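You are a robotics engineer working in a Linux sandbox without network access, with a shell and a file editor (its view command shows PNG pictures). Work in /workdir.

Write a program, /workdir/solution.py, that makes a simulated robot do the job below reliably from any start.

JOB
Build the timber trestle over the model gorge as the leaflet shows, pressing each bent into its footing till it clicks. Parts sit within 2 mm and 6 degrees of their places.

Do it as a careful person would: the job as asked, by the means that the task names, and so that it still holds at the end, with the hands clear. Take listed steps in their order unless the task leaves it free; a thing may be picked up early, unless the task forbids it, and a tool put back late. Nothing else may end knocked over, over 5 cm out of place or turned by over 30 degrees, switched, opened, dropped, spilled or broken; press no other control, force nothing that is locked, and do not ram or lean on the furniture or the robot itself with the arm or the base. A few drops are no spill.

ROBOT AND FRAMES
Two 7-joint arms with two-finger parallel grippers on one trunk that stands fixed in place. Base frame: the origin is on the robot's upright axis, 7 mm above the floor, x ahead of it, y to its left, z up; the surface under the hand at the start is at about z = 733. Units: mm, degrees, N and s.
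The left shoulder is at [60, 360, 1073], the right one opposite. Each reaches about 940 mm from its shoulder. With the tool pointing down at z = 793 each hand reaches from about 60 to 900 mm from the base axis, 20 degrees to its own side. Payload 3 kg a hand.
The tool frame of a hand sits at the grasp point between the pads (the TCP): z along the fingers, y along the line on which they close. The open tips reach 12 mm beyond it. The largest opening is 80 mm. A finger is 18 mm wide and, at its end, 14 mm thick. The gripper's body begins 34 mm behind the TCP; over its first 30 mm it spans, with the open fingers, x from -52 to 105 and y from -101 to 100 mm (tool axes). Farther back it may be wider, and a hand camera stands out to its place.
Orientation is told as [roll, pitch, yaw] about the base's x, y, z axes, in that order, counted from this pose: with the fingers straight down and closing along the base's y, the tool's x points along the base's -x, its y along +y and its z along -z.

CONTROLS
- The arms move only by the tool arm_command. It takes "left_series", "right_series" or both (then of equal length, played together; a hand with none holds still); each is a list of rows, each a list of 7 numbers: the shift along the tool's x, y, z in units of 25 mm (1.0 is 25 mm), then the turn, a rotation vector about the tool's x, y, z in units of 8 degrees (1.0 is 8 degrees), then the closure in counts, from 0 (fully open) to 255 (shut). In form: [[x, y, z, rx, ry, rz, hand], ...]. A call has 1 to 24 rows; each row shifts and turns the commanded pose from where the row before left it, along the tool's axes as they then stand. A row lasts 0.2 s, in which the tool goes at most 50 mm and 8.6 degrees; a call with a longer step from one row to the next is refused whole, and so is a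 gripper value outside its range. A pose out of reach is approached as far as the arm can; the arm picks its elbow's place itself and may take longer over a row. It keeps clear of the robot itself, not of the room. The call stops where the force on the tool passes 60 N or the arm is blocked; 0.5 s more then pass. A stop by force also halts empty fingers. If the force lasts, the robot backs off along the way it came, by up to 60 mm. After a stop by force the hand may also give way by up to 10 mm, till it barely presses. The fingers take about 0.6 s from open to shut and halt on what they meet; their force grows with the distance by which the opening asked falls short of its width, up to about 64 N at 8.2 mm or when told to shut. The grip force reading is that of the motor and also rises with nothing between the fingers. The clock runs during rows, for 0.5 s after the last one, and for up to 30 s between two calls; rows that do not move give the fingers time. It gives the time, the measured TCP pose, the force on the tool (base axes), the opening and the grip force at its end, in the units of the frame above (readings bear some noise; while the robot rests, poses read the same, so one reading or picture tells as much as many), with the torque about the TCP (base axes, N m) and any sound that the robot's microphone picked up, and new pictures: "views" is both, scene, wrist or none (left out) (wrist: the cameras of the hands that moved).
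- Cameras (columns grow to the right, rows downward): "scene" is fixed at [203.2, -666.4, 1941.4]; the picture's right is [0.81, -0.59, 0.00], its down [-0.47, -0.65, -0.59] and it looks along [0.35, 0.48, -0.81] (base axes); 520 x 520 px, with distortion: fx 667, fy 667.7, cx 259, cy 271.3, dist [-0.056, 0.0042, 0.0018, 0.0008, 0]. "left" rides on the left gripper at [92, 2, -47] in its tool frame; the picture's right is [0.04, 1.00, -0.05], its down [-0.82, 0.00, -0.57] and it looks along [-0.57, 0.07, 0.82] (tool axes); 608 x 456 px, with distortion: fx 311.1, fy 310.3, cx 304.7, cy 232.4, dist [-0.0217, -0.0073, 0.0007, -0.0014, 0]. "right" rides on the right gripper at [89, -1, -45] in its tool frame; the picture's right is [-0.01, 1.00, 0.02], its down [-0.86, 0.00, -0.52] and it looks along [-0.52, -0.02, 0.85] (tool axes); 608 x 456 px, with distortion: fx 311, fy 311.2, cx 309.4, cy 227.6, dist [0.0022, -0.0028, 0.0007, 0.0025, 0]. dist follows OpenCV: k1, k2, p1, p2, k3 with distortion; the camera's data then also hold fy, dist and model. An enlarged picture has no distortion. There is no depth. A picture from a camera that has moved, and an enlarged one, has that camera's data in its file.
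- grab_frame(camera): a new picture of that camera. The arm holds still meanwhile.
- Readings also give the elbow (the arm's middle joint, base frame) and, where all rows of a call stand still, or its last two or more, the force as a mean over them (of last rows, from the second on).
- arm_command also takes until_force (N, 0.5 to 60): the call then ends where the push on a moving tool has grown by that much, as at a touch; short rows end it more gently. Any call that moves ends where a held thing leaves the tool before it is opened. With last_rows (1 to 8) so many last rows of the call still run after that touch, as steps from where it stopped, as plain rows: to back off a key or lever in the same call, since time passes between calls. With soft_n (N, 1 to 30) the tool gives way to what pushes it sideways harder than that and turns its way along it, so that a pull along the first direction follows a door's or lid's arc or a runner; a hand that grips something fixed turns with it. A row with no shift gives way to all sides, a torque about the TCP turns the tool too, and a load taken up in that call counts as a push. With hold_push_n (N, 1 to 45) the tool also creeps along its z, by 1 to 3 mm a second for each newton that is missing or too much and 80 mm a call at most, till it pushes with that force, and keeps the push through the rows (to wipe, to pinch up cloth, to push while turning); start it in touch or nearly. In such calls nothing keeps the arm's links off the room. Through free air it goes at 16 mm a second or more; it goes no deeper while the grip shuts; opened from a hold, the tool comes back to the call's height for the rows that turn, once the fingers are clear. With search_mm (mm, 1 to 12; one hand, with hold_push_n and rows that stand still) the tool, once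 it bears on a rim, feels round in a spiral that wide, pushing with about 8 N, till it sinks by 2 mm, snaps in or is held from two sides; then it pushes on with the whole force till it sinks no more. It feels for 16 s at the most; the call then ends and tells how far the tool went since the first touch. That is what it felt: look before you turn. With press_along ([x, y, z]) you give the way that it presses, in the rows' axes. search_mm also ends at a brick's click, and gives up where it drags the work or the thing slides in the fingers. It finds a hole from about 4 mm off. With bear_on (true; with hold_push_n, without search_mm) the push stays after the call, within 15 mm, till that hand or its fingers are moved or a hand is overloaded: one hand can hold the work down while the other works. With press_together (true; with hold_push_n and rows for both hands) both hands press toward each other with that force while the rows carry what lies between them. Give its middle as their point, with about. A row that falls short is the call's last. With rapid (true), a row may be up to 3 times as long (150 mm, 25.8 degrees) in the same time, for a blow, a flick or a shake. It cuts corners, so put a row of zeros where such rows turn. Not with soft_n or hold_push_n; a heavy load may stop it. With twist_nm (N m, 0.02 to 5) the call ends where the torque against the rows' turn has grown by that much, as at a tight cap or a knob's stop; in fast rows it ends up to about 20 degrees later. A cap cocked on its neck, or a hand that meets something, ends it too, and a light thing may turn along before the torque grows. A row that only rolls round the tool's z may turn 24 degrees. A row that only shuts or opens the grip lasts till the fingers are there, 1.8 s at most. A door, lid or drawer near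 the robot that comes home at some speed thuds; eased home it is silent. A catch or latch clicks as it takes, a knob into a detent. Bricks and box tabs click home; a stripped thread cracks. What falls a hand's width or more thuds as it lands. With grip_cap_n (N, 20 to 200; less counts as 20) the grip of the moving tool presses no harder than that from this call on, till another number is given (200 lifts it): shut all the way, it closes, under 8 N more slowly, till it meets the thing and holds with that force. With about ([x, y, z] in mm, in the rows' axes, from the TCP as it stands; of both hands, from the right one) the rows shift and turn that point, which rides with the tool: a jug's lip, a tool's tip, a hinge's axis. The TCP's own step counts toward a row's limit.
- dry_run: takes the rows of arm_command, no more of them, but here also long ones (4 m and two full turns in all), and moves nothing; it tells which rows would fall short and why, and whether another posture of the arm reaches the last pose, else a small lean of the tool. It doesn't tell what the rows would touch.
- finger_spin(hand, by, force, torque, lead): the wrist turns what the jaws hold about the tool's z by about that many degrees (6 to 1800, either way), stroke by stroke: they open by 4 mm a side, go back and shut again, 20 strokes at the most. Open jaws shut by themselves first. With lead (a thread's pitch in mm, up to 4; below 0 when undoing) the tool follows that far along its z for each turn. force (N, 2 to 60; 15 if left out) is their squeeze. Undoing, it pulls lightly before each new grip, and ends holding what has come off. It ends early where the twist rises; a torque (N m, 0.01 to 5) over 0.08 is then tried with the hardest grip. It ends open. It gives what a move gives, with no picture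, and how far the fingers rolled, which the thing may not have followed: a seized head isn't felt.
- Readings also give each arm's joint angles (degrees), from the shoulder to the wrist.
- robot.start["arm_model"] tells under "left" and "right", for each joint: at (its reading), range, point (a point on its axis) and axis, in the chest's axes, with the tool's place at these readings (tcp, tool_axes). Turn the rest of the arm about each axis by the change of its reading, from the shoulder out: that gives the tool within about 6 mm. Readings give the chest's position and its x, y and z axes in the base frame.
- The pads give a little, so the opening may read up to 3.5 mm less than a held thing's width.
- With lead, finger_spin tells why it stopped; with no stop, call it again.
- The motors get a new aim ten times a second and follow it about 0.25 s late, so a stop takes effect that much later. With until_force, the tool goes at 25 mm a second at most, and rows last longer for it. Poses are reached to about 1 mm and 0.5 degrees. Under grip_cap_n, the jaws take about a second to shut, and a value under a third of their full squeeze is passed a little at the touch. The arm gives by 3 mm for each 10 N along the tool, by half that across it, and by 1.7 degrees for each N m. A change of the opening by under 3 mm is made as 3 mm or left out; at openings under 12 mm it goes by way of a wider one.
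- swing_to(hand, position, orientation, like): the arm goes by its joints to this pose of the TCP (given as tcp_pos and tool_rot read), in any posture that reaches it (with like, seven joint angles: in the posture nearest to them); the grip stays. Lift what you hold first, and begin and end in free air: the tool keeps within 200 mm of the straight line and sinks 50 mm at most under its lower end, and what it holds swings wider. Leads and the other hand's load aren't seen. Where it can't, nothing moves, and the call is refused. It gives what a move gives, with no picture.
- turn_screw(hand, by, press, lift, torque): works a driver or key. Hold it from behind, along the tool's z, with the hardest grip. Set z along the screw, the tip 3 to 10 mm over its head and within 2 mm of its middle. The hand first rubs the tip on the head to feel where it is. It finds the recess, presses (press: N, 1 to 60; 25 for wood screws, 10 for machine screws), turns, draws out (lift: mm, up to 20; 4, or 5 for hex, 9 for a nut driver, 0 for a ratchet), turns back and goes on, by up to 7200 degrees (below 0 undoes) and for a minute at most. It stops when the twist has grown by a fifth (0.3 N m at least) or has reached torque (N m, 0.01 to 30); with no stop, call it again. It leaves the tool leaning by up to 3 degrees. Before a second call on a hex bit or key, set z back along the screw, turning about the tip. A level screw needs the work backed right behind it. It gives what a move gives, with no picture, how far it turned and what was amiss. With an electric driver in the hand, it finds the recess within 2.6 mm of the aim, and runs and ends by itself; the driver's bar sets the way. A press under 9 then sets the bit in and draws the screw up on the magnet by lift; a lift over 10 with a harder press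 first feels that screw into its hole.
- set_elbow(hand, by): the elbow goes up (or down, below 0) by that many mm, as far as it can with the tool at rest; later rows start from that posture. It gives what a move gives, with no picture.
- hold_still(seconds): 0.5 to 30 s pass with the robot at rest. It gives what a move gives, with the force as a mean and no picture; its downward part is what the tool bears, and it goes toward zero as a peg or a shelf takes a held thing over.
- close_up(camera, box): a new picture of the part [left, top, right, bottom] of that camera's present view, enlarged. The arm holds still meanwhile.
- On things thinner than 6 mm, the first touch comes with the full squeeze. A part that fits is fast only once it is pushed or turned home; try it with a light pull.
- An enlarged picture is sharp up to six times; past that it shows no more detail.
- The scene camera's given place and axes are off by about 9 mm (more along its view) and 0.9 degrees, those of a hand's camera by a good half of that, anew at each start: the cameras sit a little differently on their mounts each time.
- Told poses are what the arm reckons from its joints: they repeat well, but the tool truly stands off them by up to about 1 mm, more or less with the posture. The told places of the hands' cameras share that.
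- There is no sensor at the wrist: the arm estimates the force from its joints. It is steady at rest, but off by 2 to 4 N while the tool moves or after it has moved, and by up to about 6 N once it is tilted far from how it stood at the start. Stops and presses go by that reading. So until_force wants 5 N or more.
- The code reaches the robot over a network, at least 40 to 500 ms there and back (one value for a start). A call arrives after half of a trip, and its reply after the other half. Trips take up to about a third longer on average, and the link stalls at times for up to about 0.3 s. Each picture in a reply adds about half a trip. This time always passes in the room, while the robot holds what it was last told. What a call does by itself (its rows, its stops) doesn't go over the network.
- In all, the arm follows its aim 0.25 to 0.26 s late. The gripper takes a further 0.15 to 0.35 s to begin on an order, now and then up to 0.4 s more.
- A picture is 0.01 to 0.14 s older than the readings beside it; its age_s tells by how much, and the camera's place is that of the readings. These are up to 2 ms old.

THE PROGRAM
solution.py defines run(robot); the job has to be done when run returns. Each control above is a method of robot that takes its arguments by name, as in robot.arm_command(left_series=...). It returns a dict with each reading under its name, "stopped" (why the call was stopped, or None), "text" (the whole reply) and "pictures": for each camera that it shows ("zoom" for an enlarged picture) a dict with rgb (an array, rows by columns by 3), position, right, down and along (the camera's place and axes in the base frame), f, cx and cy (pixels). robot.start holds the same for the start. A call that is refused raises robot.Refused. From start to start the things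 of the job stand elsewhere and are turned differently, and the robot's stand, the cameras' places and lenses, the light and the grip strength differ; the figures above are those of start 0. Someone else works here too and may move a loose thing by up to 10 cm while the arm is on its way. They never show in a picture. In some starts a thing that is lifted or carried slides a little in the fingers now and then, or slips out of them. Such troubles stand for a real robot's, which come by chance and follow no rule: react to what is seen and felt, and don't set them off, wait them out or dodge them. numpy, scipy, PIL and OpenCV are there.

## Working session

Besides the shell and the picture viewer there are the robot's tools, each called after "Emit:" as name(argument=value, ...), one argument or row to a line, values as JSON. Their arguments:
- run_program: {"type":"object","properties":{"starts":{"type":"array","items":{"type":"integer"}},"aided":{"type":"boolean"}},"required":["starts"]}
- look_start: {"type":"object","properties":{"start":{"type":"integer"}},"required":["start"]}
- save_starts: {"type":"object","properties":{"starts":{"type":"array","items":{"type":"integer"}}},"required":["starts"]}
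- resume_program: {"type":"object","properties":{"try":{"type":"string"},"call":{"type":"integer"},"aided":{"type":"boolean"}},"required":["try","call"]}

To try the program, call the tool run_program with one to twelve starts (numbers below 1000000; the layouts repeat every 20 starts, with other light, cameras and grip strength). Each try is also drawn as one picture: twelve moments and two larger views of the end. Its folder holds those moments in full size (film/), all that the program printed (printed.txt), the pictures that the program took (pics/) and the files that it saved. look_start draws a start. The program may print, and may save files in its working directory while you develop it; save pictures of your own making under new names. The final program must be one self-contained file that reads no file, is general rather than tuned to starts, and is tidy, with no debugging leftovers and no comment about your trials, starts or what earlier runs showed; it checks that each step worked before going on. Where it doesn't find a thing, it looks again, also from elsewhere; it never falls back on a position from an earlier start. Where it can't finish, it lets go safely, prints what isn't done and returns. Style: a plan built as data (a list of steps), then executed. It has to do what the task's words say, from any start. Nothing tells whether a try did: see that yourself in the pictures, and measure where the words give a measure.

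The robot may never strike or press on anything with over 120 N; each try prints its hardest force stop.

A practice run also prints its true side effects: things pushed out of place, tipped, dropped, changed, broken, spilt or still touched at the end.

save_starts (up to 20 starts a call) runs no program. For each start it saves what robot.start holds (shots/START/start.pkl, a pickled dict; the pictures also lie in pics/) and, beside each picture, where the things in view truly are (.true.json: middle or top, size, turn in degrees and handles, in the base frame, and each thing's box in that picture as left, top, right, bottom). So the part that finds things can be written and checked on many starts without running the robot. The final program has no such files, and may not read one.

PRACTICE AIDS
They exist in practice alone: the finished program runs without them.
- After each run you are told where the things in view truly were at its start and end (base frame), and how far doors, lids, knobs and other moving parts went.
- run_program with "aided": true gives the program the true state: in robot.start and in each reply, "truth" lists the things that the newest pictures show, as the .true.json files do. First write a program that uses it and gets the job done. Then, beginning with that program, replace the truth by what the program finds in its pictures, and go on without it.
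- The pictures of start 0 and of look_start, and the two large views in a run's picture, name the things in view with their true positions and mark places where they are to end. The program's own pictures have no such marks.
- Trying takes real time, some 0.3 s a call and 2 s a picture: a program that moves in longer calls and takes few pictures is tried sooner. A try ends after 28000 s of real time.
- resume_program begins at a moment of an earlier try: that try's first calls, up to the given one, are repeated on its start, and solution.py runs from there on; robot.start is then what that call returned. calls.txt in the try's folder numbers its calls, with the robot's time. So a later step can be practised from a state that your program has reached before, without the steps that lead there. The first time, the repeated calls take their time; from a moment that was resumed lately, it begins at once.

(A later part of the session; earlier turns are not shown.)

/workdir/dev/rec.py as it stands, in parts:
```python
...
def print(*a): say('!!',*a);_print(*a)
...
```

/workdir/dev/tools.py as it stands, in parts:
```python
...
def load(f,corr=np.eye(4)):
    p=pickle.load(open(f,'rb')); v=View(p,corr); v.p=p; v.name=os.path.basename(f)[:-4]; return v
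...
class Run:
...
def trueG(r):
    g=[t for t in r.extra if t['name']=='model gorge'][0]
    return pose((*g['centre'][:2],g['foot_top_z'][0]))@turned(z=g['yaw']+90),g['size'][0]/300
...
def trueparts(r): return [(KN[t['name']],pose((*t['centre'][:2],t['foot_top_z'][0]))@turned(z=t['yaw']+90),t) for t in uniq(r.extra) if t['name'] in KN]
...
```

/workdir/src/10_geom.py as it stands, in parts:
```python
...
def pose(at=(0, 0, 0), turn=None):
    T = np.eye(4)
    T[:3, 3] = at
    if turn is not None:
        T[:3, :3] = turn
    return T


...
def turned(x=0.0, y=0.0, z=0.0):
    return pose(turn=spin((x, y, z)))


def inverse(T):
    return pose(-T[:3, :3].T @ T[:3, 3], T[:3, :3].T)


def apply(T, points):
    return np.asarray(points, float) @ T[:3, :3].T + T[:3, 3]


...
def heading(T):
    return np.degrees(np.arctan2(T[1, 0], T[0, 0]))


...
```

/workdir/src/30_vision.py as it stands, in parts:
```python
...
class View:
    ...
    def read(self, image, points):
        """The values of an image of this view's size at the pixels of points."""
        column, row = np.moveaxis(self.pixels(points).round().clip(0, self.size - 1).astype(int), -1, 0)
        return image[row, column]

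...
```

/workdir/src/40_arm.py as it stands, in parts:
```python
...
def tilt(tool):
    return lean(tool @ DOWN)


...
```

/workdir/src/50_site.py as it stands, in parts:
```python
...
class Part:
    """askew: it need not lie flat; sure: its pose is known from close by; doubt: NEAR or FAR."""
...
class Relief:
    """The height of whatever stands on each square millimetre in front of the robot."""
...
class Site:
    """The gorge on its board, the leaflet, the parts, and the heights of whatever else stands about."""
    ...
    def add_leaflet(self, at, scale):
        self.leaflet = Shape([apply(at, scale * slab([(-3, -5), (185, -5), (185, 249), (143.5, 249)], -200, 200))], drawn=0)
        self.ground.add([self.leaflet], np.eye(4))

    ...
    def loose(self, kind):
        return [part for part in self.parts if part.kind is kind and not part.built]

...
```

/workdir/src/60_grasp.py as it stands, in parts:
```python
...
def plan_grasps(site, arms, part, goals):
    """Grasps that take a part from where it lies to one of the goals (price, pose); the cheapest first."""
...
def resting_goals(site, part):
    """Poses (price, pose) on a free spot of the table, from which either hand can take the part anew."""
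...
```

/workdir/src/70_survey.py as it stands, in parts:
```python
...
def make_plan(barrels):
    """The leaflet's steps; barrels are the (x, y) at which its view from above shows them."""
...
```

View /workdir/start0/pics/000_scene.png

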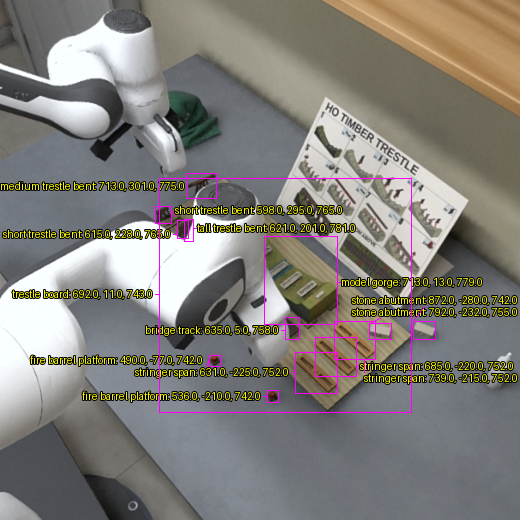

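```bash
cd /workdir && for s in 5 7; do echo == $s; grep -E "touch|press|price|!!|check|MOVE" runs/013_start$s/log.txt | cut -c1-190; done
```

```text
== 5
[ 21  128] the middle tall bent left price 1.2 from [662.45 221.23 784.2 ] 0 [-0.14  0.01 -6.18] [-0.   -0.03 -6.26] 12 to [721.57  22.59 759.03]
[ 27  187]    touch [-0.98  0.07  2.95] [-0.14 -0.18 -0.03] [-0.2  0.8  0.4] 0
[ 27  190]    press 14 [-1.08 -0.03  2.85] [-0.14 -0.18 -0.03] [-0.6 -2.5  0.6] 0 6.6
[ 32  231]    touch [-0.42  0.12  2.85] [-0.18 -0.1  -0.25] [-0.1  0.6  2.5] 0
[ 32  234]    press 14 [ 0.48 -0.28  2.45] [-0.14  0.2  -0.25] [ 0.3 -1.4  3.2] 0 6.6
[ 37  271]    touch [ 0.47 -0.17  2.8 ] [0.19 0.04 0.2 ] [ 1.3 -0.6  2.2] 0
[ 37  274]    press 14 [ 1.27 -0.17  2.9 ] [0.28 0.03 0.23] [ 0.  -0.4  1.9] 0 6.6
[ 42  335]    touch [-0.31 -0.12  3.04] [-0.19  0.07 -0.01] [ 1.2 -2.6  1.7] 0
[ 42  338]    press 14 [-0.01 -0.52  2.94] [-0.19  0.07 -0.01] [ 0.1 -2.6  2.1] 0 6.5
[ 47  423]    touch [-0.34 -0.23  6.15] [-0.04  0.19  0.06] [-1.4 -2.   0.9] 0
[ 52  474]    touch [ 0.04 -0.03  0.71] [-0.12  0.13  0.28] [-1.  -1.4  1.4] 0
[ 52  477]    press 14 [-0.26 -0.43  0.51] [-0.19  0.24  0.23] [-1.4 -1.8  0.2] 0 6.5
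[ 52  481]    press 32 [ 0.24 -1.53  0.71] [-0.44 -0.22  0.13] [ 0.2 -2.8  6.5] 0 6.6
[ 52  487]    press 48 [ 1.54 -5.93 -2.09] [-0.68 -1.09 -0.03] [-1.  -1.7  2.8] 0 7.2
[ 52  489]    ** MOVE left None  [736.5  13.  843.5] [738.24  18.78 842.11] [ -2.11 -29.77  -9.31] [-0.1 -1.7  1.5] 7.2 []
[ 52  490]    ** MOVE left None  [736.5  13.1 843.2] [738.03  18.99 841.97] [ -2.15 -29.88  -9.59] [ 1.6 -0.7  0.9] 7.2 []
[ 52  493]    ** MOVE left None  [736.1  16.4 842.6] [737.33  22.23 841.51] [ -1.34 -28.83  -9.24] [0.6 0.2 0.2] 7.2 []
[ 52  494]    ** MOVE left None  [735.5  16.1 842. ] [737.12  22.23 841.14] [ -1.33 -28.65  -9.22] [ 0.7 -3.4  0.9] 7.2 []
[ 52  494] !! the middle tall bent: it does not go in; trying again
[ 52  498]    ** MOVE left None  [524.5  -7.6 837.7] [526.18  -0.96 840.08] [  1.32 -29.83  -2.95] [ 1.4 -1.7  0.7] 7.2 []
[ 55  521] the middle tall bent left price 5.5 from [544.57  -4.61 777.44] 21 [  2.36 -20.06  -1.68] [ 0.1   0.91 -6.26] 12 to [721.57  22.59 759.03]
[ 61  564]    touch [ 0.44 -0.13  3.1 ] [-0.13  0.05  0.14] [-0.2 -0.1  2.2] 0
[ 61  567]    press 14 [ 0.14 -0.23  2.9 ] [-0.17 -0.25  0.04] [ 0.5 -1.8  0.1] 0 6.9
[ 66  603]    touch [-0.    0.02  2.43] [ 0.09 -0.35 -0.27] [ 0.2 -1.7  1.5] 0
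[ 66  606]    press 14 [ 0.8  -0.28  1.93] [-0.01 -0.33 -0.28] [ 1.4 -1.8  1.9] 0 6.9
[ 66  611]    press 32 [ 1.3  -1.08  1.73] [-0.02 -0.43 -0.18] [ 0.6 -1.8  4.1] 0 6.9
[ 66  618]    press 48 [ 2.4  -4.38 -3.07] [-0.52 -1.17 -0.42] [ 0.  -1.4  4.1] 0 7.2
[ 66  621]    ** MOVE left None  [727.5  17.2 832.4] [724.49  22.52 833.17] [-0.55 -5.18 -7.01] [0.2 0.2 0.1] 7.2 []
[ 67  633]    ** MOVE left None  [726.3  18.7 835.8] [723.45  24.12 836.26] [-1.37 -4.9  -6.82] [ 1.  -2.9 -0.2] 7.0 []
[ 67  635]    ** MOVE left None  [726.4  18.5 837.2] [723.38  24.12 836.72] [-1.56 -4.88 -6.83] [ 1.1 -1.5  1. ] 7.0 []
[ 67  636]    ** MOVE left None  [726.1  18.8 836.6] [723.22  24.12 835.91] [-1.75 -4.86 -6.85] [ 1.4 -0.7  0.8] 7.0 []
[ 68  641]    ** MOVE left None  [726.   18.4 836.7] [723.39  23.84 835.73] [-3.04 -5.22 -6.49] [ 2.4 -1.6  1.7] 7.0 []
[ 68  643]    ** MOVE left None  [726.6  18.3 835.8] [723.65  23.84 835.44] [-3.12 -5.05 -6.2 ] [ 0.2 -2.   0.4] 7.0 []
[ 68  646]    ** MOVE left None  [726.5  18.8 836.6] [723.28  23.84 835.51] [-3.03 -5.25 -6.16] [ 2.  -3.1 -0.6] 7.0 []
[ 71  680]    touch [ 0.01 -1.59  1.29] [-0.33  0.13  0.02] [-0.8 -3.   0.8] 0
[ 71  684]    press 14 [ 0.61 -2.09  0.99] [-0.3   0.43 -0.08] [-0.6 -0.3  2.4] 0 7.0
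[ 71  691]    press 32 [ 5.41 -2.89 -0.01] [-0.46 -0.16  0.  ] [-0.5 -0.1  4.5] 0 7.2
[ 71  698]    press 48 [10.71 -6.49 -1.01] [-0.46 -1.16  0.21] [ 2.6 -1.4  2. ] 0 7.2
[ 71  700]    ** MOVE left None  [737.5  15.6 836.2] [726.36  24.29 837.71] [-6.92 -7.6  -6.31] [ 2.1 -2.9 -2.3] 7.2 []
[ 71  701]    ** MOVE left None  [737.7  15.3 833.7] [726.27  24.29 834.46] [-6.63 -7.71 -6.36] [ 1.9 -0.5  0.4] 7.2 []
[ 71  703]    ** MOVE left None  [736.4  15.3 836. ] [724.89  24.29 837.18] [-6.24 -6.65 -6.52] [ 1.7 -1.4  2.2] 7.0 []
[ 71  704]    ** MOVE left None  [736.3  15.  837.1] [724.89  24.29 837.83] [-6.36 -6.34 -6.67] [ 0.7 -1.8  0.1] 7.0 []
[ 71  706]    ** MOVE left None  [736.   15.2 836.8] [724.89  24.29 837.48] [-6.21 -6.47 -6.46] [-0.2 -3.6  0.4] 7.0 []
[ 72  710]    ** MOVE left None  [734.1  14.9 836.7] [723.1   24.06 837.49] [-5.66 -6.   -7.51] [ 0.6 -2.7 -1. ] 7.0 []
[ 72  712]    ** MOVE left None  [734.1  15.  836.8] [723.1   24.06 837.57] [-5.53 -5.85 -7.52] [ 1.7 -2.4  1.2] 7.0 []
[ 72  713]    ** MOVE left None  [734.3  14.9 836.9] [723.1   24.06 837.56] [-5.39 -5.7  -7.53] [ 1.5 -1.7  0.7] 7.0 []
[ 72  715]    ** MOVE left None  [734.9  15.3 837.3] [723.1   24.06 837.47] [-5.65 -5.77 -7.58] [ 1.9 -1.8  0.5] 7.0 []
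[ 73  719]    ** MOVE left None  [733.8  15.7 837. ] [722.34  24.57 836.73] [-4.51 -5.19 -7.46] [-0.8 -2.9  0.9] 7.0 []
[ 73  720]    ** MOVE left None  [733.9  15.7 836. ] [722.34  24.57 836.29] [-4.25 -5.03 -7.29] [ 1.9 -3.2  0.6] 7.0 []
[ 73  722]    ** MOVE left None  [734.1  15.6 836.8] [722.34  24.57 836.75] [-4.51 -5.05 -7.51] [ 0.9 -0.7  0.4] 7.0 []
[ 73  724]    ** MOVE left None  [734.8  15.8 837.1] [722.34  24.57 836.48] [-4.77 -5.06 -7.74] [ 2.4 -0.9 -0.2] 7.0 []
[ 74  728]    ** MOVE left None  [733.9  15.6 836.6] [722.05  24.5  835.94] [-4.18 -5.09 -7.64] [ 1.9 -1.9  1.4] 7.0 []
[ 74  730]    ** MOVE left None  [734.1  15.6 837. ] [722.05  24.5  835.85] [-4.09 -5.31 -7.48] [ 0.  -1.8 -0.8] 7.0 []
[ 74  731]    ** MOVE left None  [734.6  15.5 835.7] [722.05  24.5  835.39] [-4.   -5.53 -7.32] [ 0.5 -1.3  1.2] 7.0 []
[ 74  732]    ** MOVE left None  [734.4  16.2 837.7] [722.05  24.5  836.11] [-4.09 -5.34 -7.61] [ 0.9 -2.5  2. ] 7.0 []
[ 75  737]    ** MOVE left None  [734.4  15.9 835.6] [721.94  24.43 834.72] [-3.93 -5.7  -7.5 ] [ 2.  -2.2 -0.3] 7.0 []
[ 75  738]    ** MOVE left None  [734.4  16.2 836.9] [721.94  24.43 835.24] [-3.9  -5.65 -7.31] [ 2.  -1.4  0.7] 7.0 []
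[ 75  740]    ** MOVE left None  [734.9  16.4 835.7] [721.94  24.43 834.59] [-3.93 -5.56 -7.57] [ 0.4 -3.   0.4] 7.0 []
[ 75  741]    ** MOVE left None  [734.7  16.5 836.9] [721.94  24.43 835.03] [-3.9  -5.51 -7.38] [ 3.  -1.4  0.8] 7.0 []
[ 76  746]    ** MOVE left None  [736.1  14.  849. ] [723.65  21.74 847.72] [-4.85 -5.81 -7.48] [ 3.6 -2.1 -1. ] 7.0 []
[ 76  747]    ** MOVE left None  [733.7  17.  835.6] [720.65  24.74 833.92] [-3.8  -3.4  -7.28] [ 2.3 -2.4  1.6] 7.0 []
[ 76  749]    ** MOVE left None  [733.3  17.  835.7] [720.65  24.74 834.04] [-3.91 -3.73 -7.34] [ 1.9 -0.8  1.4] 7.0 []
[ 76  751]    ** MOVE left None  [733.6  17.1 836.1] [720.65  24.74 834.06] [-3.76 -3.47 -7.38] [1.8 0.1 0.5] 7.0 []
[ 76  752]    ** MOVE left None  [733.4  17.1 835.9] [720.65  24.74 833.72] [-3.87 -3.8  -7.44] [ 2.2 -2.5 -1.7] 7.0 []
[ 76  755]    touch [10.25 -4.74  1.38] [-0.07 -0.31  0.05] [ 2.3 -2.3  0.3] 0
[ 76  758]    press 14 [10.05 -5.04  1.38] [-0.16 -0.2   0.04] [ 2.9 -1.4  2.1] 0 7.0
[ 76  763]    press 32 [10.25 -5.04  1.48] [-0.17 -0.3   0.04] [ 0.  -1.5  2.1] 0 7.0
[ 76  769]    press 48 [12.25 -7.24  1.48] [-0.23 -0.79  0.14] [-1.3 -0.8  5.7] 0 7.2
[ 76  771]    ** MOVE left None  [735.4  14.6 838.8] [720.65  24.74 839.21] [-3.87 -3.8  -7.44] [ 0.6 -2.6 -1.3] 7.0 []
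[ 76  772]    ** MOVE left None  [735.   15.1 832.5] [720.65  24.74 833.56] [-3.74 -3.62 -7.48] [ 2.2 -2.2  1.1] 7.0 []
[ 76  774]    ** MOVE left None  [735.   15.2 835.8] [720.65  24.74 836.46] [-3.91 -3.03 -7.53] [ 1.9 -2.7 -2.1] 7.0 []
[ 76  776]    ** MOVE left None  [734.9  15.2 835.6] [720.65  24.74 836.39] [-3.81 -3.11 -7.66] [ 2.3 -1.1 -1.7] 7.0 []
[ 76  778]    ** MOVE left None  [735.   15.5 836.2] [720.65  24.74 836.5 ] [-3.72 -3.19 -7.8 ] [ 1.7 -1.9  0.8] 7.0 []
[ 77  783]    ** MOVE left None  [735.8  15.9 835.3] [722.01  24.93 835.85] [-4.18 -4.31 -7.16] [ 3.9 -1.5  2.2] 7.0 []
[ 77  784]    ** MOVE left None  [736.   15.8 835.8] [722.01  24.93 836.04] [-4.18 -4.31 -7.4 ] [ 1.  -2.2  1.6] 7.0 []
[ 77  786]    ** MOVE left None  [735.9  15.8 835.8] [722.01  24.93 835.77] [-4.14 -4.35 -7.19] [ 2.1 -2.4  0.8] 7.0 []
[ 77  787]    ** MOVE left None  [735.8  15.6 835.7] [722.01  24.93 835.5 ] [-4.1  -4.39 -6.97] [ 0.2 -1.  -0.2] 7.0 []
[ 78  793]    ** MOVE left None  [735.9  16.  836. ] [721.93  25.15 835.5 ] [-3.91 -4.09 -7.28] [ 1.5 -1.5  1.8] 7.0 []
[ 78  794]    ** MOVE left None  [736.   16.  835.8] [721.93  25.15 835.21] [-3.95 -4.33 -7.06] [ 2.2 -1.5  1.5] 7.0 []
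[ 78  796]    ** MOVE left None  [735.9  16.1 835.5] [721.93  25.15 835.1 ] [-3.79 -4.13 -7.18] [ 2.5 -3.   0.4] 7.0 []
[ 78  798]    ** MOVE left None  [735.8  16.3 835.9] [721.93  25.15 835.25] [-3.64 -3.92 -7.29] [ 1.  -0.9  1.7] 7.0 []
[ 79  803]    ** MOVE left None  [736.4  17.  836. ] [722.22  24.98 834.88] [-3.8  -3.91 -7.25] [ 3.2 -1.5  1.1] 7.0 []
[ 79  805]    ** MOVE left None  [736.3  17.1 836.3] [722.22  24.98 834.44] [-3.84 -4.27 -7.32] [0.9 0.  0.6] 7.0 []
[ 79  806]    ** MOVE left None  [736.3  16.8 835.6] [722.22  24.98 833.73] [-3.64 -4.12 -7.35] [ 1.1 -2.   0.1] 7.0 []
[ 79  808]    ** MOVE left None  [736.2  16.9 835.7] [722.22  24.98 833.64] [-3.81 -4.11 -7.32] [ 0.4 -3.5 -0.4] 7.0 []
[ 80  812]    ** MOVE left None  [736.3  16.8 835.7] [722.21  25.01 833.43] [-3.8  -4.06 -7.31] [ 2.1 -0.8  0.1] 7.0 []
[ 80  814]    ** MOVE left None  [736.   17.4 835.8] [722.21  25.01 833.22] [-3.83 -4.02 -7.29] [ 0.8 -3.1 -0.7] 7.0 []
[ 80  815]    ** MOVE left None  [736.1  17.4 835.8] [722.21  25.01 832.92] [-3.76 -3.98 -7.27] [ 1.8 -2.3  0.2] 7.0 []
[ 80  817]    ** MOVE left None  [736.5  17.6 834.6] [722.21  25.01 832.62] [-3.78 -3.93 -7.25] [ 0.5 -2.5  0.1] 7.0 []
[ 81  822]    ** MOVE left None  [736.5  17.5 836.3] [722.25  25.17 833.41] [-3.59 -4.15 -7.36] [ 2.9 -1.4 -0.2] 7.0 []
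[ 81  824]    ** MOVE left None  [736.4  17.6 835.2] [722.25  25.17 832.68] [-3.54 -4.01 -7.46] [-0.8 -1.6 -0.8] 7.0 []
[ 81  825]    ** MOVE left None  [736.4  17.8 835.7] [722.25  25.17 832.93] [-3.48 -3.86 -7.56] [ 0.3 -2.7  1.3] 7.0 []
[ 81  827]    ** MOVE left None  [736.5  18.2 835.9] [722.25  25.17 832.74] [-3.39 -3.75 -7.22] [ 1.3 -0.6  1. ] 7.0 []
[ 81  830]    touch [11.35 -4.27  1.52] [0.21 0.52 0.04] [ 1.5 -2.6  2. ] 0
[ 81  833]    press 14 [11.45 -4.37  1.52] [0.31 0.51 0.05] [ 2.1 -2.1  0.8] 0 7.0
[ 81  838]    press 32 [11.95 -4.97  1.92] [0.31 0.51 0.15] [-0.5 -1.   4.2] 0 7.0
[ 81  844]    press 48 [13.55 -6.87  2.02] [ 0.13 -0.18  0.24] [ 0.7 -0.8  4. ] 0 7.2
[ 81  846]    ** MOVE left None  [738.6  15.5 838.3] [722.25  25.17 839.51] [-3.39 -3.75 -7.22] [ 1.5 -2.2 -1.2] 7.2 []
[ 81  848]    ** MOVE left None  [738.8  15.5 832. ] [722.25  25.17 832.48] [-3.58 -4.21 -7.26] [ 0.5 -1.9  1.5] 7.0 []
[ 81  850]    ** MOVE left None  [738.3  15.4 835.2] [722.25  25.17 835.62] [-3.59 -3.78 -7.45] [ 1.1 -2.2  1.1] 7.0 []
[ 81  851]    ** MOVE left None  [738.3  15.9 835.3] [722.25  25.17 835.87] [-3.42 -3.76 -7.19] [ 1.2 -1.2  1. ] 7.0 []
[ 81  852]    ** MOVE left None  [738.1  15.9 835.7] [722.25  25.17 836.04] [-3.68 -3.84 -7.41] [ 2.4 -2.5  0.8] 7.0 []
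[ 82  857]    ** MOVE left None  [738.9  14.6 835.8] [722.3   23.52 836.  ] [-3.96 -4.73 -7.34] [ 2.6 -2.9  1. ] 7.0 []
[ 82  858]    ** MOVE left None  [738.9  14.3 835.3] [722.3   23.52 835.86] [-4.17 -4.63 -7.27] [ 0.9 -3.7  0.5] 7.0 []
[ 82  860]    ** MOVE left None  [738.5  14.6 835.6] [722.3   23.52 836.16] [-4.15 -4.83 -7.19] [ 1.   0.3 -1.3] 7.0 []
[ 82  861]    ** MOVE left None  [738.5  14.6 836.1] [722.3   23.52 836.2 ] [-4.01 -4.67 -7.18] [ 1.7 -1.2 -1.4] 7.0 []
[ 83  865]    ** MOVE left None  [738.6  14.8 835.9] [721.93  23.6  835.46] [-3.84 -5.19 -7.24] [-0.2 -2.6  2.4] 7.0 []
[ 83  867]    ** MOVE left None  [738.4  15.  834.9] [721.93  23.6  834.94] [-3.8  -5.19 -7.19] [ 0.3 -0.4  1.8] 7.0 []
[ 83  868]    ** MOVE left None  [738.5  15.  835.6] [721.93  23.6  835.32] [-3.76 -5.2  -7.15] [ 0.6 -1.3 -0.6] 7.0 []
[ 83  870]    ** MOVE left None  [738.5  15.  835.5] [721.93  23.6  835.06] [-3.72 -5.2  -7.1 ] [ 0.2 -2.2  0.1] 7.0 []
[ 84  874]    ** MOVE left None  [738.5  15.3 835.6] [721.54  23.63 834.79] [-3.77 -5.76 -7.14] [ 0.5 -1.2  0.8] 7.0 []
[ 84  875]    ** MOVE left None  [738.6  15.4 835.1] [721.54  23.63 834.44] [-4.03 -5.83 -7.17] [ 3.1 -2.   1.5] 7.0 []
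[ 84  877]    ** MOVE left None  [738.4  15.4 835.7] [721.54  23.63 834.54] [-4.3  -5.91 -7.2 ] [ 2.8 -0.5  0. ] 7.0 []
[ 84  879]    ** MOVE left None  [739.3  16.  834.7] [721.54  23.63 834.1 ] [-4.18 -5.76 -7.28] [ 1.1 -0.8  0.7] 7.0 []
[ 85  883]    ** MOVE left None  [739.   16.1 835.8] [721.42  23.86 834.11] [-4.01 -5.9  -7.37] [-0.5 -0.5  0.9] 7.0 []
[ 85  885]    ** MOVE left None  [739.3  16.1 834.5] [721.42  23.86 833.17] [-3.84 -5.9  -7.45] [ 0.9 -2.7  1.4] 7.0 []
[ 85  887]    ** MOVE left None  [739.1  16.2 835.3] [721.42  23.86 833.4 ] [-4.06 -6.13 -7.48] [ 0.4 -2.3  0.5] 7.0 []
[ 85  888]    ** MOVE left None  [739.8  16.5 835. ] [721.42  23.86 832.91] [-4.01 -5.9  -7.48] [ 1.4 -2.3  1.4] 7.0 []
[ 86  893]    ** MOVE left None  [739.3  16.5 835. ] [721.31  23.49 832.98] [-3.63 -6.04 -7.68] [ 2.6 -1.6  0.7] 7.0 []
[ 86  895]    ** MOVE left None  [739.3  16.5 835.2] [721.31  23.49 833.02] [-3.8  -6.06 -7.37] [ 0.4 -1.4 -0.1] 7.0 []
[ 86  896]    ** MOVE left None  [739.7  16.4 835.6] [721.31  23.49 832.88] [-4.02 -6.05 -7.51] [ 1.2 -2.1 -1.2] 7.0 []
[ 86  898]    ** MOVE left None  [739.7  16.4 835.1] [721.31  23.49 832.37] [-3.78 -6.09 -7.34] [-0.6 -1.8  0.8] 7.0 []
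[ 86  901]    touch [16.79 -4.89  1.36] [-0.25  0.03 -0.21] [ 0.2 -0.9 -0.2] 0
[ 86  904]    press 14 [16.29 -4.39  1.36] [-0.25  0.03 -0.21] [ 1.8 -2.4  1.5] 0 7.0
[ 86  911]    press 32 [21.49 -6.39  0.96] [-0.53 -0.64 -0.24] [-0.3 -0.9  1.8] 0 7.0
[ 86  918]    press 48 [ 26.59 -10.19   0.96] [-0.57 -1.03 -0.25] [ 0.6 -1.4  4.5] 0 7.2
[ 86  920]    ** MOVE left None  [750.6   9.9 836.8] [721.31  23.49 838.01] [-3.78 -6.09 -7.34] [ 0.1 -1.  -1.3] 7.2 []
[ 86  922]    ** MOVE left None  [750.6  10.2 831.6] [721.31  23.49 832.32] [-3.53 -6.13 -7.18] [ 1.8 -2.6 -0.2] 7.2 []
[ 86  924]    ** MOVE left None  [750.8  10.3 834.9] [721.31  23.49 835.42] [-2.98 -6.09 -7.  ] [ 1.4 -0.6  0. ] 7.0 []
[ 86  925]    ** MOVE left None  [750.9   9.8 835.2] [721.31  23.49 835.55] [-2.86 -6.07 -7.21] [0.9 0.3 0.3] 7.0 []
[ 86  927]    ** MOVE left None  [750.6   9.9 835.4] [721.31  23.49 835.41] [-3.07 -6.09 -7.01] [ 3.  -4.2  0.1] 7.0 []
[ 86  927] !! the middle tall bent: it does not go in; trying again
[ 86  931]    ** MOVE left None  [544.  -13.6 818.9] [513.69  -0.55 832.81] [-3.83 -9.53 -0.86] [-0.4 -0.9 -1.2] 7.0 []
[ 89  952] the middle tall bent left price 1.3 from [532.19 -13.87 770.04] 0 [-0.13  0.   -1.97] [-0.   -0.04 -6.26] 12 to [721.57  22.59 759.03]
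[ 92  979]    touch [-0.14  0.36  3.43] [-0.04 -0.05 -0.04] [ 1.5 -0.2  3.1] 0
[ 92  983]    press 14 [0.46 0.46 2.93] [-0.08  0.45 -0.23] [ 0.5 -0.7  0.1] 0 6.6
[ 97 1018]    touch [ 0.55 -0.23  3.91] [-0.13 -0.15 -0.12] [1.3 0.2 1.8] 0
[101 1049]    touch [ 0.01 -0.16  2.7 ] [ 0.26  0.09 -0.01] [ 0.7 -2.3 -1.6] 0
[101 1053]    press 14 [ 0.31 -0.46  1.4 ] [ 0.36  0.08 -0.01] [ 1.9 -2.5  1.6] 0 6.6
[101 1059]    press 32 [ 0.71 -0.46  0.4 ] [ 0.25 -0.01  0.19] [ 0.6 -0.8  1.5] 1 6.6
[104 1073] the right medium bent left price 1.7 from [791.87 276.52 777.17] 0 [  0.1   -0.02 -13.41] [-0.01 -0.06 -6.26] 12 to [716.23 -26.06 772.73]
[110 1114]    touch [ 0.29 -0.49  0.77] [-0.06  0.03  0.08] [ 1.7 -2.6  1.1] 0
[110 1118]    press 14 [ 0.69 -0.69  0.77] [-0.05  0.13  0.08] [ 1.3 -0.6  1.1] 0 6.8
[110 1124]    press 32 [ 0.89 -0.99 -0.13] [-0.09 -0.27 -0.02] [ 0.4 -1.1  1.9] 1 6.8
[110 1127] the left medium bent left price 1.2 from [786.58 231.11 777.22] 0 [-0.03  0.   -4.58] [-0.01 -0.06 -6.26] 12 to [726.9   71.24 772.73]
[110 1129]    ** MOVE left None  [786.9 228.7 853.8] [786.61 231.12 854.45] [-0.03  0.   -4.58] [ 1.7 -0.8  1.5] 79.6 []
[116 1176]    touch [-0.02 -0.55  2.56] [ 0.32  0.09 -0.06] [ 1.1 -1.8 -0.2] 0
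[116 1179]    press 14 [ 0.48 -0.45  2.36] [ 0.07 -0.29 -0.07] [-0.6 -1.4 -0.2] 0 6.6
[121 1218]    touch [-0.79  0.11  3.54] [ 0.13 -0.42 -0.04] [ 2.4 -0.7  2.1] 0
[121 1221]    press 14 [0.31 0.11 2.84] [ 0.14 -0.32 -0.04] [ 0.7 -1.5  0.5] 0 6.6
[126 1262]    touch [-0.07 -0.22  2.85] [-0.05  0.17 -0.27] [ 0.8 -4.2  0.5] 0
[126 1265]    press 14 [ 0.33 -0.92  2.55] [-0.04  0.27 -0.27] [ 1.8 -1.9 -0.5] 0 6.6
[129 1282]    touch [-0.76  0.52  2.72] [-0.48 -0.49  0.18] [ 0.  -2.2 -0.8] 0
[129 1285]    press 14 [ 0.04 -0.58  2.52] [-0.33 -0.1   0.19] [ 1.9 -1.7  1.1] 0 6.6
[134 1336]    touch [-0.64 -0.12  3.46] [-0.15 -0.24 -0.06] [ 0.  -0.2  0.7] 0
[134 1339]    press 14 [-0.14 -0.52  3.16] [-0.02 -0.06 -0.04] [ 0.8 -0.9  2.2] 0 6.6
[139 1385]    touch [ 0.58 -0.01  2.79] [ 0.04  0.09 -0.03] [-0.2 -2.7  0.4] 0
[139 1388]    press 14 [ 0.78 -0.31  2.69] [ 0.04  0.09 -0.03] [-1.2 -2.   0.4] 0 6.6
[139 1391] !! the left medium bent: it does not go in; trying again
[139 1395]    ** MOVE left None  [520.2   0.7 825.3] [519.01  -1.81 825.56] [  5.34 -15.54  -3.3 ] [ 0.9 -1.5  0.1] 6.6 []
[142 1411] the left medium bent left price 1.2 from [543.29   1.63 763.37] 0 [-0.08  0.01 -8.02] [ 0.    0.01 -6.26] 12 to [726.9   71.24 772.73]
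[145 1440]    touch [-0.23 -0.15  1.28] [-0.08 -0.03  0.25] [ 0.9 -0.7  0.7] 0
[145 1443]    press 14 [ 0.17 -0.25  1.28] [-0.07  0.07  0.25] [ 1.2 -0.6  0.2] 0 6.6
[145 1449]    press 32 [ 0.97 -0.35 -0.12] [-0.02 -0.34  0.15] [-1.2  0.1  2.2] 1 6.6
[145 1455] the right short bent left price 6.1 from [673.8  250.08 767.5 ] 0 [ -1.32  -4.82 -13.44] [-0.54 -4.89 -6.26] 8 to [710.9  -74.71 792.31]
[149 1483]    touch [-0.13  0.18  1.63] [-0.04 -0.09 -0.02] [ 2.5 -0.8  0.6] 0
[149 1486]    press 14 [-0.23 -0.12  1.63] [-0.14 -0.07 -0.03] [ 1.7 -2.1  0.9] 0 6.8
[149 1491]    press 32 [ 0.07 -0.32  0.33] [-0.25 -0.16  0.06] [1.5 0.  0.9] 1 6.8
[149 1495] the left short bent left price 4.5 from [663.59 281.99 767.51] 0 [ 0.36 -4.99  7.16] [-0.53 -4.8  -6.26] 12 to [732.24 119.9  792.31]
[152 1517]    touch [-0.03  0.15  3.47] [ 0.03  0.36 -0.  ] [ 1.3 -2.   0.8] 0
[152 1520]    press 14 [ 0.67  0.05 -0.33] [-0.01 -0.03 -0.  ] [ 0.1 -1.4  2.3] 1 6.9
[155 1539] the left abutment right price 30.0 from [ 775.4  -273.11  756.11] 0 [-28.85  -8.22 105.43] [ -3.28 -29.89 173.74] 12 to [736.4  157.85 811.89]
[161 1585]    touch [ 1.3  -0.25  4.59] [-0.1  -0.43  0.16] [ 0.5 -0.7  0. ] 0
[162 1596]    touch [-0.37  0.26  5.26] [ 0.1  -0.54  0.06] [-1.  -0.2 -0.3] 0
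[167 1635]    touch [ 2.24 -0.44  1.71] [-0.13  0.1   0.32] [-0.4 -0.8 -1.3] 0
[167 1638]    press 14 [ 2.34 -0.44  1.61] [-0.19  0.31  0.17] [ 1.3 -1.1 -0.8] 0 19.1
[167 1649]    ** MOVE left None  [ 497.9  186.2 1048.8] [ 497.94  187.66 1046.71] [ -6.27 -22.17  -5.18] [ 2.3 -1.3  2.7] 80.0 []
[169 1652]    check [-0.01 -0.08 -0.08  0.62  0.57  0.06  0.23  0.2  -0.27  0.05] 0.79 0.11 0.8
[169 1656]    ** MOVE right None  [ 670.8 -292.1  961.2] [ 667.12 -291.86  962.19] [  2.34   3.28 -32.68] [ 1.3 -0.8  0.7] 80.0 []
[172 1665] the right abutment right price 5.5 from [ 703.67 -315.43  743.12] 0 [  0.08  -0.23 109.97] [ 0.02  0.21 -6.26] 12 to [ 706.73 -112.66  811.89]
[175 1689]    touch [ 0.02 -0.07  0.73] [ 0.05  0.26 -0.03] [ 1.2 -1.6  1.9] 0
[175 1692]    press 14 [0.32 0.13 0.63] [-0.04  0.37 -0.03] [ 1.4 -1.4  2.3] 0 18.9
[177 1699]    check [-0.   -0.05 -0.32 -0.81  0.48  0.08 -0.13  0.13  0.34  0.28] 0.8 0.32 0.9
[180 1713] the left stringer left price 15.7 from [ 587.72 -204.5   753.3 ] 0 [ -0.02  -0.14 -96.21] [  0.01  -0.   -96.26] 12 to [732.24 119.9  829.51]
[180 1716]    ** MOVE left None  [ 588.6 -179.7  810.4] [ 590.34 -180.17  812.82] [ -0.02  -0.14 -96.21] [ 2.   0.3 -0.2] 80.0 []
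[183 1739]    touch [ 0.42 -0.3   0.49] [-0.18  0.05 -0.39] [ 0.5 -0.5  0.6] 0
[183 1741]    press 14 [ 0.72 -0.4   0.49] [-0.18  0.05 -0.39] [-0.7 -1.6 -0.7] 0 24.1
[185 1748]    check [-0.13  0.09  0.4  -0.14 -0.06 -0.29  0.18  0.19 -0.04 -0.01] 0.84 0.43 0.3
[185 1751] the middle stringer right price 13.7 from [ 644.31 -210.67  753.18] 0 [-0.04 -0.32 83.73] [-0.03  0.   83.74] 12 to [721.57  22.59 829.51]
[189 1776]    touch [0.12 0.22 0.39] [-0.11 -0.27 -0.07] [ 1.3 -1.8  0.7] 0
[189 1779]    press 14 [0.12 0.32 0.39] [-0.1  -0.17 -0.07] [ 1.8 -1.2  1.6] 0 24.3
[191 1787]    check [ 0.34  0.03  0.42 -0.09 -0.16 -0.1   0.23  0.02  0.01  0.06] 0.91 0.54 0.2
[194 1798] the right stringer right price 13.2 from [ 700.72 -216.83  753.25] 0 [-0.02 -0.18 83.75] [-0.05  0.01 83.74] 12 to [710.9  -74.71 829.51]
[195 1800] !! Stopped, as DEV TIME LIMIT. Not built in: the right stringer, the middle track, the left platform, the right platform.
== 7
[ 21  148] the middle tall bent left price 1.7 from [636.93 186.72 789.31] 0 [-0.04 -0.    0.71] [-0.    0.04  6.33] 12 to [736.09  35.12 765.8 ]
[ 27  214]    touch [ 0.62 -0.31  1.02] [ 0.06 -0.03  0.12] [ 2.4 -1.1  2.9] 0
[ 27  219]    press 14 [ 1.62 -0.21 -1.08] [-0.23 -0.16  0.12] [-0.3 -1.5  0.5] 1 6.4
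[ 30  235] the right medium bent left price 4.6 from [721.44 266.71 782.73] 0 [ 0.99 -4.91 13.76] [ 0.56 -5.05  6.33] 12 to [741.22 -11.18 778.84]
[ 36  288]    touch [-0.18 -0.04  2.71] [ 0.23  0.14 -0.07] [ 2.6 -1.5  2. ] 0
[ 36  292]    press 14 [ 0.82  0.06 -0.49] [ 0.34  0.05 -0.06] [1.3 0.2 3.9] 1 6.4
[ 36  296] the left medium bent left price 1.8 from [737.22 302.38 783.18] 0 [0.03 0.   6.26] [ 0.01 -0.09  6.33] 12 to [730.95  81.43 778.84]
[ 42  345]    touch [-0.13 -0.12 -0.48] [ 0.05  0.1  -0.03] [ 3.4 -0.3 -2.2] 1
[ 42  351] the right short bent left price 10.1 from [613.5  233.27 773.8 ] 0 [ 0.24 -4.99  3.15] [ 0.52 -4.73  6.33] 8 to [746.35 -57.49 797.48]
[ 42  352]    ** MOVE left None  [612.9 231.7 843.5] [613.18 233.26 840.53] [ 0.24 -4.99  3.15] [ 1.6 -2.   2.2] 80.0 []
[ 45  379]    touch [-0.12  0.33  2.25] [-0.21 -0.51 -0.2 ] [4.4 0.4 4. ] 0
[ 45  385]    press 14 [-0.02  0.03 -0.05] [-0.03 -0.39 -0.19] [2.3 0.4 1.4] 1 6.4
[ 48  406] the left short bent left price 2.6 from [613.25 268.06 773.55] 2 [-1.7  -0.65 21.04] [ 0.05 -0.46  6.33] 12 to [725.82 127.73 797.48]
[ 52  442]    touch [1.16 0.1  0.75] [ 0.1  -0.08 -0.02] [ 3.7 -0.2  2.6] 0
[ 52  446]    press 14 [1.16 0.2  0.75] [-0.07 -0.4  -0.02] [ 4.3 -1.8  1.9] 0 6.1
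[ 52  451]    press 32 [ 1.86  0.2  -0.95] [-0.1  -0.1   0.08] [ 1.2 -0.4  6. ] 1 6.1
[ 54  462]    ** MOVE left None  [738.5  29.5 970.2] [739.48  26.89 970.25] [  17.1    -7.07 -140.36] [2.1 0.9 1. ] 79.7 []
[ 58  492] the left abutment right price 27.8 from [ 845.01 -278.88  750.72] 1 [ 12.55 -15.58  40.44] [  2.17 -19.6    6.33] 5 to [721.82 163.85 816.11]
[ 62  527]    touch [-0.26  0.63  0.63] [0.04 0.1  0.14] [ 0.1 -2.2  1.3] 0
[ 62  530]    press 14 [-0.16  0.63  0.63] [0.04 0.1  0.04] [-0.2 -3.4  0.5] 0 17.9
[ 64  550]    check [ 0.15  0.02  0.13 -1.25  0.41 -0.18  0.23  0.32 -0.05 -0.02] 0.83 0.19 1.3
[ 73  597] !! the right abutment: no hand can take it; trying again
[ 76  617] !! the right abutment: no hand can take it; trying again
[ 79  637] !! the right abutment: no hand can take it; trying again
[ 82  659] !! the right abutment: no hand can take it; trying again
[ 85  681] !! the right abutment: no hand can take it; trying again
[ 85  688]    ** MOVE right None  [778.4 -59.2 986.5] [776.62 -57.97 985.12] [  4.84  -5.63 -40.99] [-0.7 -0.4 -0.8] 80.0 []
[ 88  702] !! the right abutment: no hand can take it; trying again
[ 91  721] !! the right abutment: no hand can take it; trying again
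[ 94  741] !! the right abutment: no hand can take it; trying again
[ 97  760] !! the right abutment: no hand can take it; trying again
[ 99  773]    ** MOVE right None  [817.  -91.7 973.3] [817.12 -90.66 970.7 ] [  1.08  -9.6  174.75] [ 0.  -1.2  1.1] 80.0 []
[100  778] !! the right abutment: no hand can take it; trying again
[100  778] !! Stopped, as the right abutment could not be built in. Not built in: the right abutment, the left stringer, the middle stringer, the right stringer, the middle track, the left p
```

```bash
cd /workdir
cat > dev/t18.py <<'E'
exec(open('/workdir/dev/tools.py').read())
for i in range(40,60):
    r=Run(i);G,s=trueG(r);o=f'{i} G{G[:2,3].round().astype(int).tolist()} y{heading(G):.0f} s{s:.2f}'
    for n,T,t in trueparts(r):
        if n in('abutment','platform'):
            p=apply(inverse(G),t['centre']);o+=f"  {n[0].upper()}({p[0]:.0f},{p[1]:.0f},{p[2]:.0f} y{(heading(T)-heading(G)+90)%180-90:.0f}"+(f" T{t['tilt']}" if t['tilt'] else '')+')'
    at,sc,L,k,parts,cl=pickle.load(open(f'dev/site{i}.pkl','rb'));l=inverse(G)@L
    print(o,f'L({l[0,3]:.0f},{l[1,3]:.0f} y{heading(l):.0f})')
E
python3 dev/t18.py
```

```text
40 G[713, 12] y6 s0.93  P(-231,-65,-4 y-2)  P(-199,-202,-4 y-20)  A(53,-251,9 y-58)  A(128,-308,-4 y-68) L(135,-41 y-2)
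41 G[711, -38] y0 s0.99  P(-168,-195,-4 y13)  P(-145,102,10 y-5)  A(62,-287,9 y-74)  A(98,-127,9 y39) L(160,-25 y3)
42 G[663, -10] y-2 s0.99  P(-166,6,-4 y83)  P(-130,128,10 y-61)  A(55,-298,9 y22)  A(153,-226,-5 y-44) L(155,7 y-0)
43 G[667, -60] y-3 s0.96  P(-175,-212,-4 y59)  P(-121,259,9 y-32)  A(73,-94,9 y90)  A(128,-163,-4 y80 T90) L(141,-17 y2)
44 G[662, -75] y-4 s0.96  P(-141,79,9 y51)  P(-104,341,-6 y73 T104)  A(85,-188,9 y-57)  A(133,-162,-4 y-60 T90) L(167,-5 y0)
45 G[722, 23] y-6 s0.98  P(-130,-28,9 y-77)  P(-137,94,9 y-24)  A(18,-339,-5 y-64)  A(83,-289,9 y-69) L(144,0 y6)
46 G[738, 15] y4 s0.92  P(-178,125,-4 y-90)  P(-192,-214,-4 y-49)  A(44,-358,-5 y66)  A(80,-271,8 y67) L(165,-4 y1)
47 G[736, 35] y6 s0.93  P(-156,133,-4 y56)  P(-51,342,-4 y57)  A(74,-116,8 y27)  A(76,-324,-5 y34) L(154,-10 y-6)
48 G[736, 31] y1 s0.93  P(-226,-94,-4 y13)  P(-123,196,9 y-53)  A(79,-124,9 y29)  A(97,-325,-3 y70 T90) L(154,-35 y5)
49 G[690, -64] y-1 s0.97  P(-175,288,-5 y-17)  P(-167,-26,-5 y-12)  A(93,-129,8 y-66)  A(137,-287,-5 y45) L(156,-15 y4)
50 G[751, -106] y-2 s0.99  P(-193,-186,-5 y-68)  P(-166,-125,-5 y55)  A(63,-184,8 y-14)  A(128,-338,-5 y31) L(165,16 y3)
51 G[715, 16] y6 s0.98  P(-193,-210,-4 y-43)  P(-142,72,10 y19)  A(51,-302,9 y-19)  A(96,-167,9 y-80) L(151,1 y-1)
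52 G[727, 108] y3 s0.93  P(-170,-172,-4 y6)  P(-30,191,9 y31)  A(67,-236,9 y-20)  A(80,-41,9 y-18) L(167,-23 y2)
53 G[712, -83] y2 s0.96  P(-168,268,-5 y20)  P(-31,298,9 y-88)  A(43,-345,-5 y-19)  A(100,-152,8 y30) L(170,47 y-1)
54 G[738, 7] y1 s0.93  P(-205,-206,-4 y72)  P(-160,19,-6 y-12 T104)  A(29,-329,-5 y-6)  A(114,-83,4 y-15 T24) L(168,-16 y0)
55 G[711, -96] y2 s0.97  P(-177,122,-5 y48)  P(-146,339,-5 y88)  A(100,-292,8 y-45)  A(149,-238,-5 y41) L(163,22 y2)
56 G[748, -129] y-5 s0.99  P(-212,-148,-4 y14)  P(-179,-110,-4 y-32)  A(90,84,9 y-57)  A(154,-282,-5 y89) L(152,58 y2)
57 G[682, -63] y-2 s0.97  P(-210,-201,-4 y27)  P(-153,336,-4 y77)  A(115,-346,-4 y5)  A(118,-220,-4 y83) L(159,4 y-0)
58 G[738, -76] y2 s0.92  P(-231,60,-4 y-81)  P(-117,364,-4 y2)  A(69,-261,8 y53)  A(161,-255,-5 y60) L(149,59 y-6)
59 G[686, -20] y-2 s0.93  P(-210,-68,-4 y-66)  P(-185,80,-4 y-53)  A(27,-342,-5 y64)  A(131,-242,-5 y-46) L(161,13 y-2)
```

```bash
cd /workdir && cat > dev/t19.py <<'E'
"offline planner over the whole plan"
exec(open('/workdir/dev/tools.py').read())
import time
class FakeRobot:
    Refused=RuntimeError
    def __init__(s,i): s.start=pickle.load(open(f'/workdir/shots/{i%20}/start.pkl','rb'))
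def fullsite(i):
    r=Run(i);at,sc,L,k,parts,cl=pickle.load(open(f'/workdir/dev/site{i}.pkl','rb'))
    S=Site(at,sc);S.add_leaflet(L,k);S.clutter=Relief(cl.astype(np.float32));G,_=trueG(r);dz=at[2,3]-G[2,3]
    for n,T,t in trueparts(r):
        K=S.kinds[n];c=np.add(t['centre'],(0,0,dz))
        near=[U for m,U in parts if m==n and np.linalg.norm(apply(U,K.shape.middle)-c)<3.5]
        if near: S.parts.append(Part(K,near[0]))
        else:
            if t['tilt']>5: print('   (no fit for tilted',n,t['tilt'],')');T=T@turned(y=t['tilt'])
            S.parts.append(Part(K,pose(c-apply(T,K.shape.middle))@T))
    rob=FakeRobot(i);arms=[Arm(rob,'left'),Arm(rob,'right')]
    return S,arms
def desc(g): return f'{g.arm.name[0]} {g.price:.0f} tilt {tilt(g.take):.0f}/{tilt(g.goal@g.hold):.0f} w{g.width:.0f}+{g.opening-g.width:.0f}'
if __name__=='__main__':
  for i in map(int,sys.argv[1:]):
    S,arms=fullsite(i);o=[]
    for step in make_plan([(-29,50),(29,-50)]):
        K=S.kinds[step.part];goal=S.at@pose(S.scale*np.array(step.place));t0=time.time()
        P=S.loose(K)
        if not P: o.append(f'{step}: MISSING');continue
        gs=sorted([g for p in P for g in plan_grasps(S,arms,p,[(0,goal@t) for t in K.twins])],key=lambda g:g.price)
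        if not gs or gs[0].price>25:
            st=sorted([g for p in P for g in plan_grasps(S,arms,p,resting_goals(S,p))],key=lambda g:g.price)
            o.append(f'{step}: '+(desc(gs[0]) if gs else 'NONE')+' / staged '+(desc(st[0]) if st else 'NONE')+f' {time.time()-t0:.0f}s')
        p=gs[0].part if gs else st[0].part if st else P[0];p.at,p.built=goal,True
    print(i,'; '.join(o),flush=True)
E
(python3 dev/t19.py 40 41 42 43 44 45 46 47 48 49 > /tmp/a.txt 2>&1 & python3 dev/t19.py 50 51 52 53 54 55 56 57 58 59 > /tmp/b.txt 2>&1; wait); cat /tmp/a.txt /tmp/b.txt
```

```text
40 the middle track: NONE / staged NONE 3s; the left platform: r 28 tilt 15/15 w12+12 / staged l 62 tilt 25/25 w12+12 66s; the right platform: r 41 tilt 35/35 w12+12 / staged r 66 tilt 30/30 w12+12 31s
41 the right abutment: r 42 tilt 0/1 w42+12 / staged r 76 tilt 0/1 w42+12 6s; the middle track: NONE / staged NONE 5s
42 the right abutment: r 34 tilt 15/14 w41+12 / staged r 68 tilt 15/14 w41+12 7s; the middle track: NONE / staged NONE 6s
43 the left abutment: r 59 tilt 15/16 w41+12 / staged r 89 tilt 15/16 w41+12 12s; the right abutment: NONE / staged NONE 2s; the middle track: NONE / staged NONE 6s
44 the right abutment: NONE / staged NONE 0s; the middle track: NONE / staged NONE 5s; the right platform: NONE / staged NONE 2s
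45 the left abutment: r 30 tilt 30/29 w20+12 / staged r 40 tilt 5/5 w41+12 11s; the right abutment: r 31 tilt 20/21 w20+12 / staged r 66 tilt 20/21 w20+12 11s; the middle track: NONE / staged NONE 6s
46 the left abutment: r 28 tilt 15/15 w18+12 / staged r 42 tilt 1/0 w18+12 5s; the left stringer: r 25 tilt 15/15 w24+12 / staged r 40 tilt 0/0 w24+12 8s; the middle track: NONE / staged NONE 3s
47 the left abutment: r 36 tilt 15/15 w19+8 / staged r 64 tilt 5/5 w19+8 5s; the right abutment: NONE / staged NONE 2s; the middle track: NONE / staged NONE 4s; the right platform: NONE / staged r 42 tilt 1/0 w12+12 11s
48 the left abutment: NONE / staged NONE 3s; the right abutment: r 55 tilt 20/70 w39+12 / staged NONE 1s; the middle track: NONE / staged NONE 3s
49 the left abutment: r 26 tilt 10/12 w40+12 / staged r 58 tilt 10/12 w40+12 16s; the right abutment: r 47 tilt 2/0 w19+8 / staged r 82 tilt 2/0 w19+8 7s; the middle track: NONE / staged NONE 6s
50 the right abutment: r 29 tilt 15/14 w42+12 / staged r 63 tilt 15/14 w42+12 3s; the middle track: NONE / staged NONE 4s; the right platform: r 42 tilt 10/10 w12+3 / staged r 46 tilt 15/15 w12+12 13s
51 the middle track: NONE / staged NONE 5s
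52 the left abutment: NONE / staged r 42 tilt 5/4 w19+12 5s; the right abutment: NONE / staged NONE 4s; the middle track: NONE / staged NONE 5s
53 the right abutment: r 27 tilt 10/11 w19+12 / staged r 61 tilt 10/11 w19+12 10s; the middle track: NONE / staged NONE 6s
   (no fit for tilted abutment 24 )
54 the left abutment: r 61 tilt 45/46 w39+12 / staged r 64 tilt 15/16 w39+12 12s; the right abutment: NONE / staged NONE 5s; the middle track: NONE / staged NONE 4s; the right platform: NONE / staged NONE 3s
55 the middle track: NONE / staged NONE 6s
56 the right medium bent: l 26 tilt 30/30 w8+12 / staged l 38 tilt 0/0 w8+12 6s; the left abutment: NONE / staged NONE 2s; the right abutment: NONE / staged NONE 0s; the middle track: NONE / staged NONE 4s; the left platform: r 29 tilt 15/15 w12+12 / staged r 58 tilt 25/25 w12+8 61s; the right platform: r 31 tilt 25/25 w12+12 / staged l 61 tilt 20/20 w12+12 27s
57 the right abutment: NONE / staged NONE 0s; the middle track: NONE / staged NONE 3s
58 the right abutment: NONE / staged NONE 1s; the middle track: NONE / staged NONE 5s
59 the right abutment: r 43 tilt 1/1 w39+5 / staged r 76 tilt 1/1 w39+5 6s; the middle track: NONE / staged NONE 4s
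```

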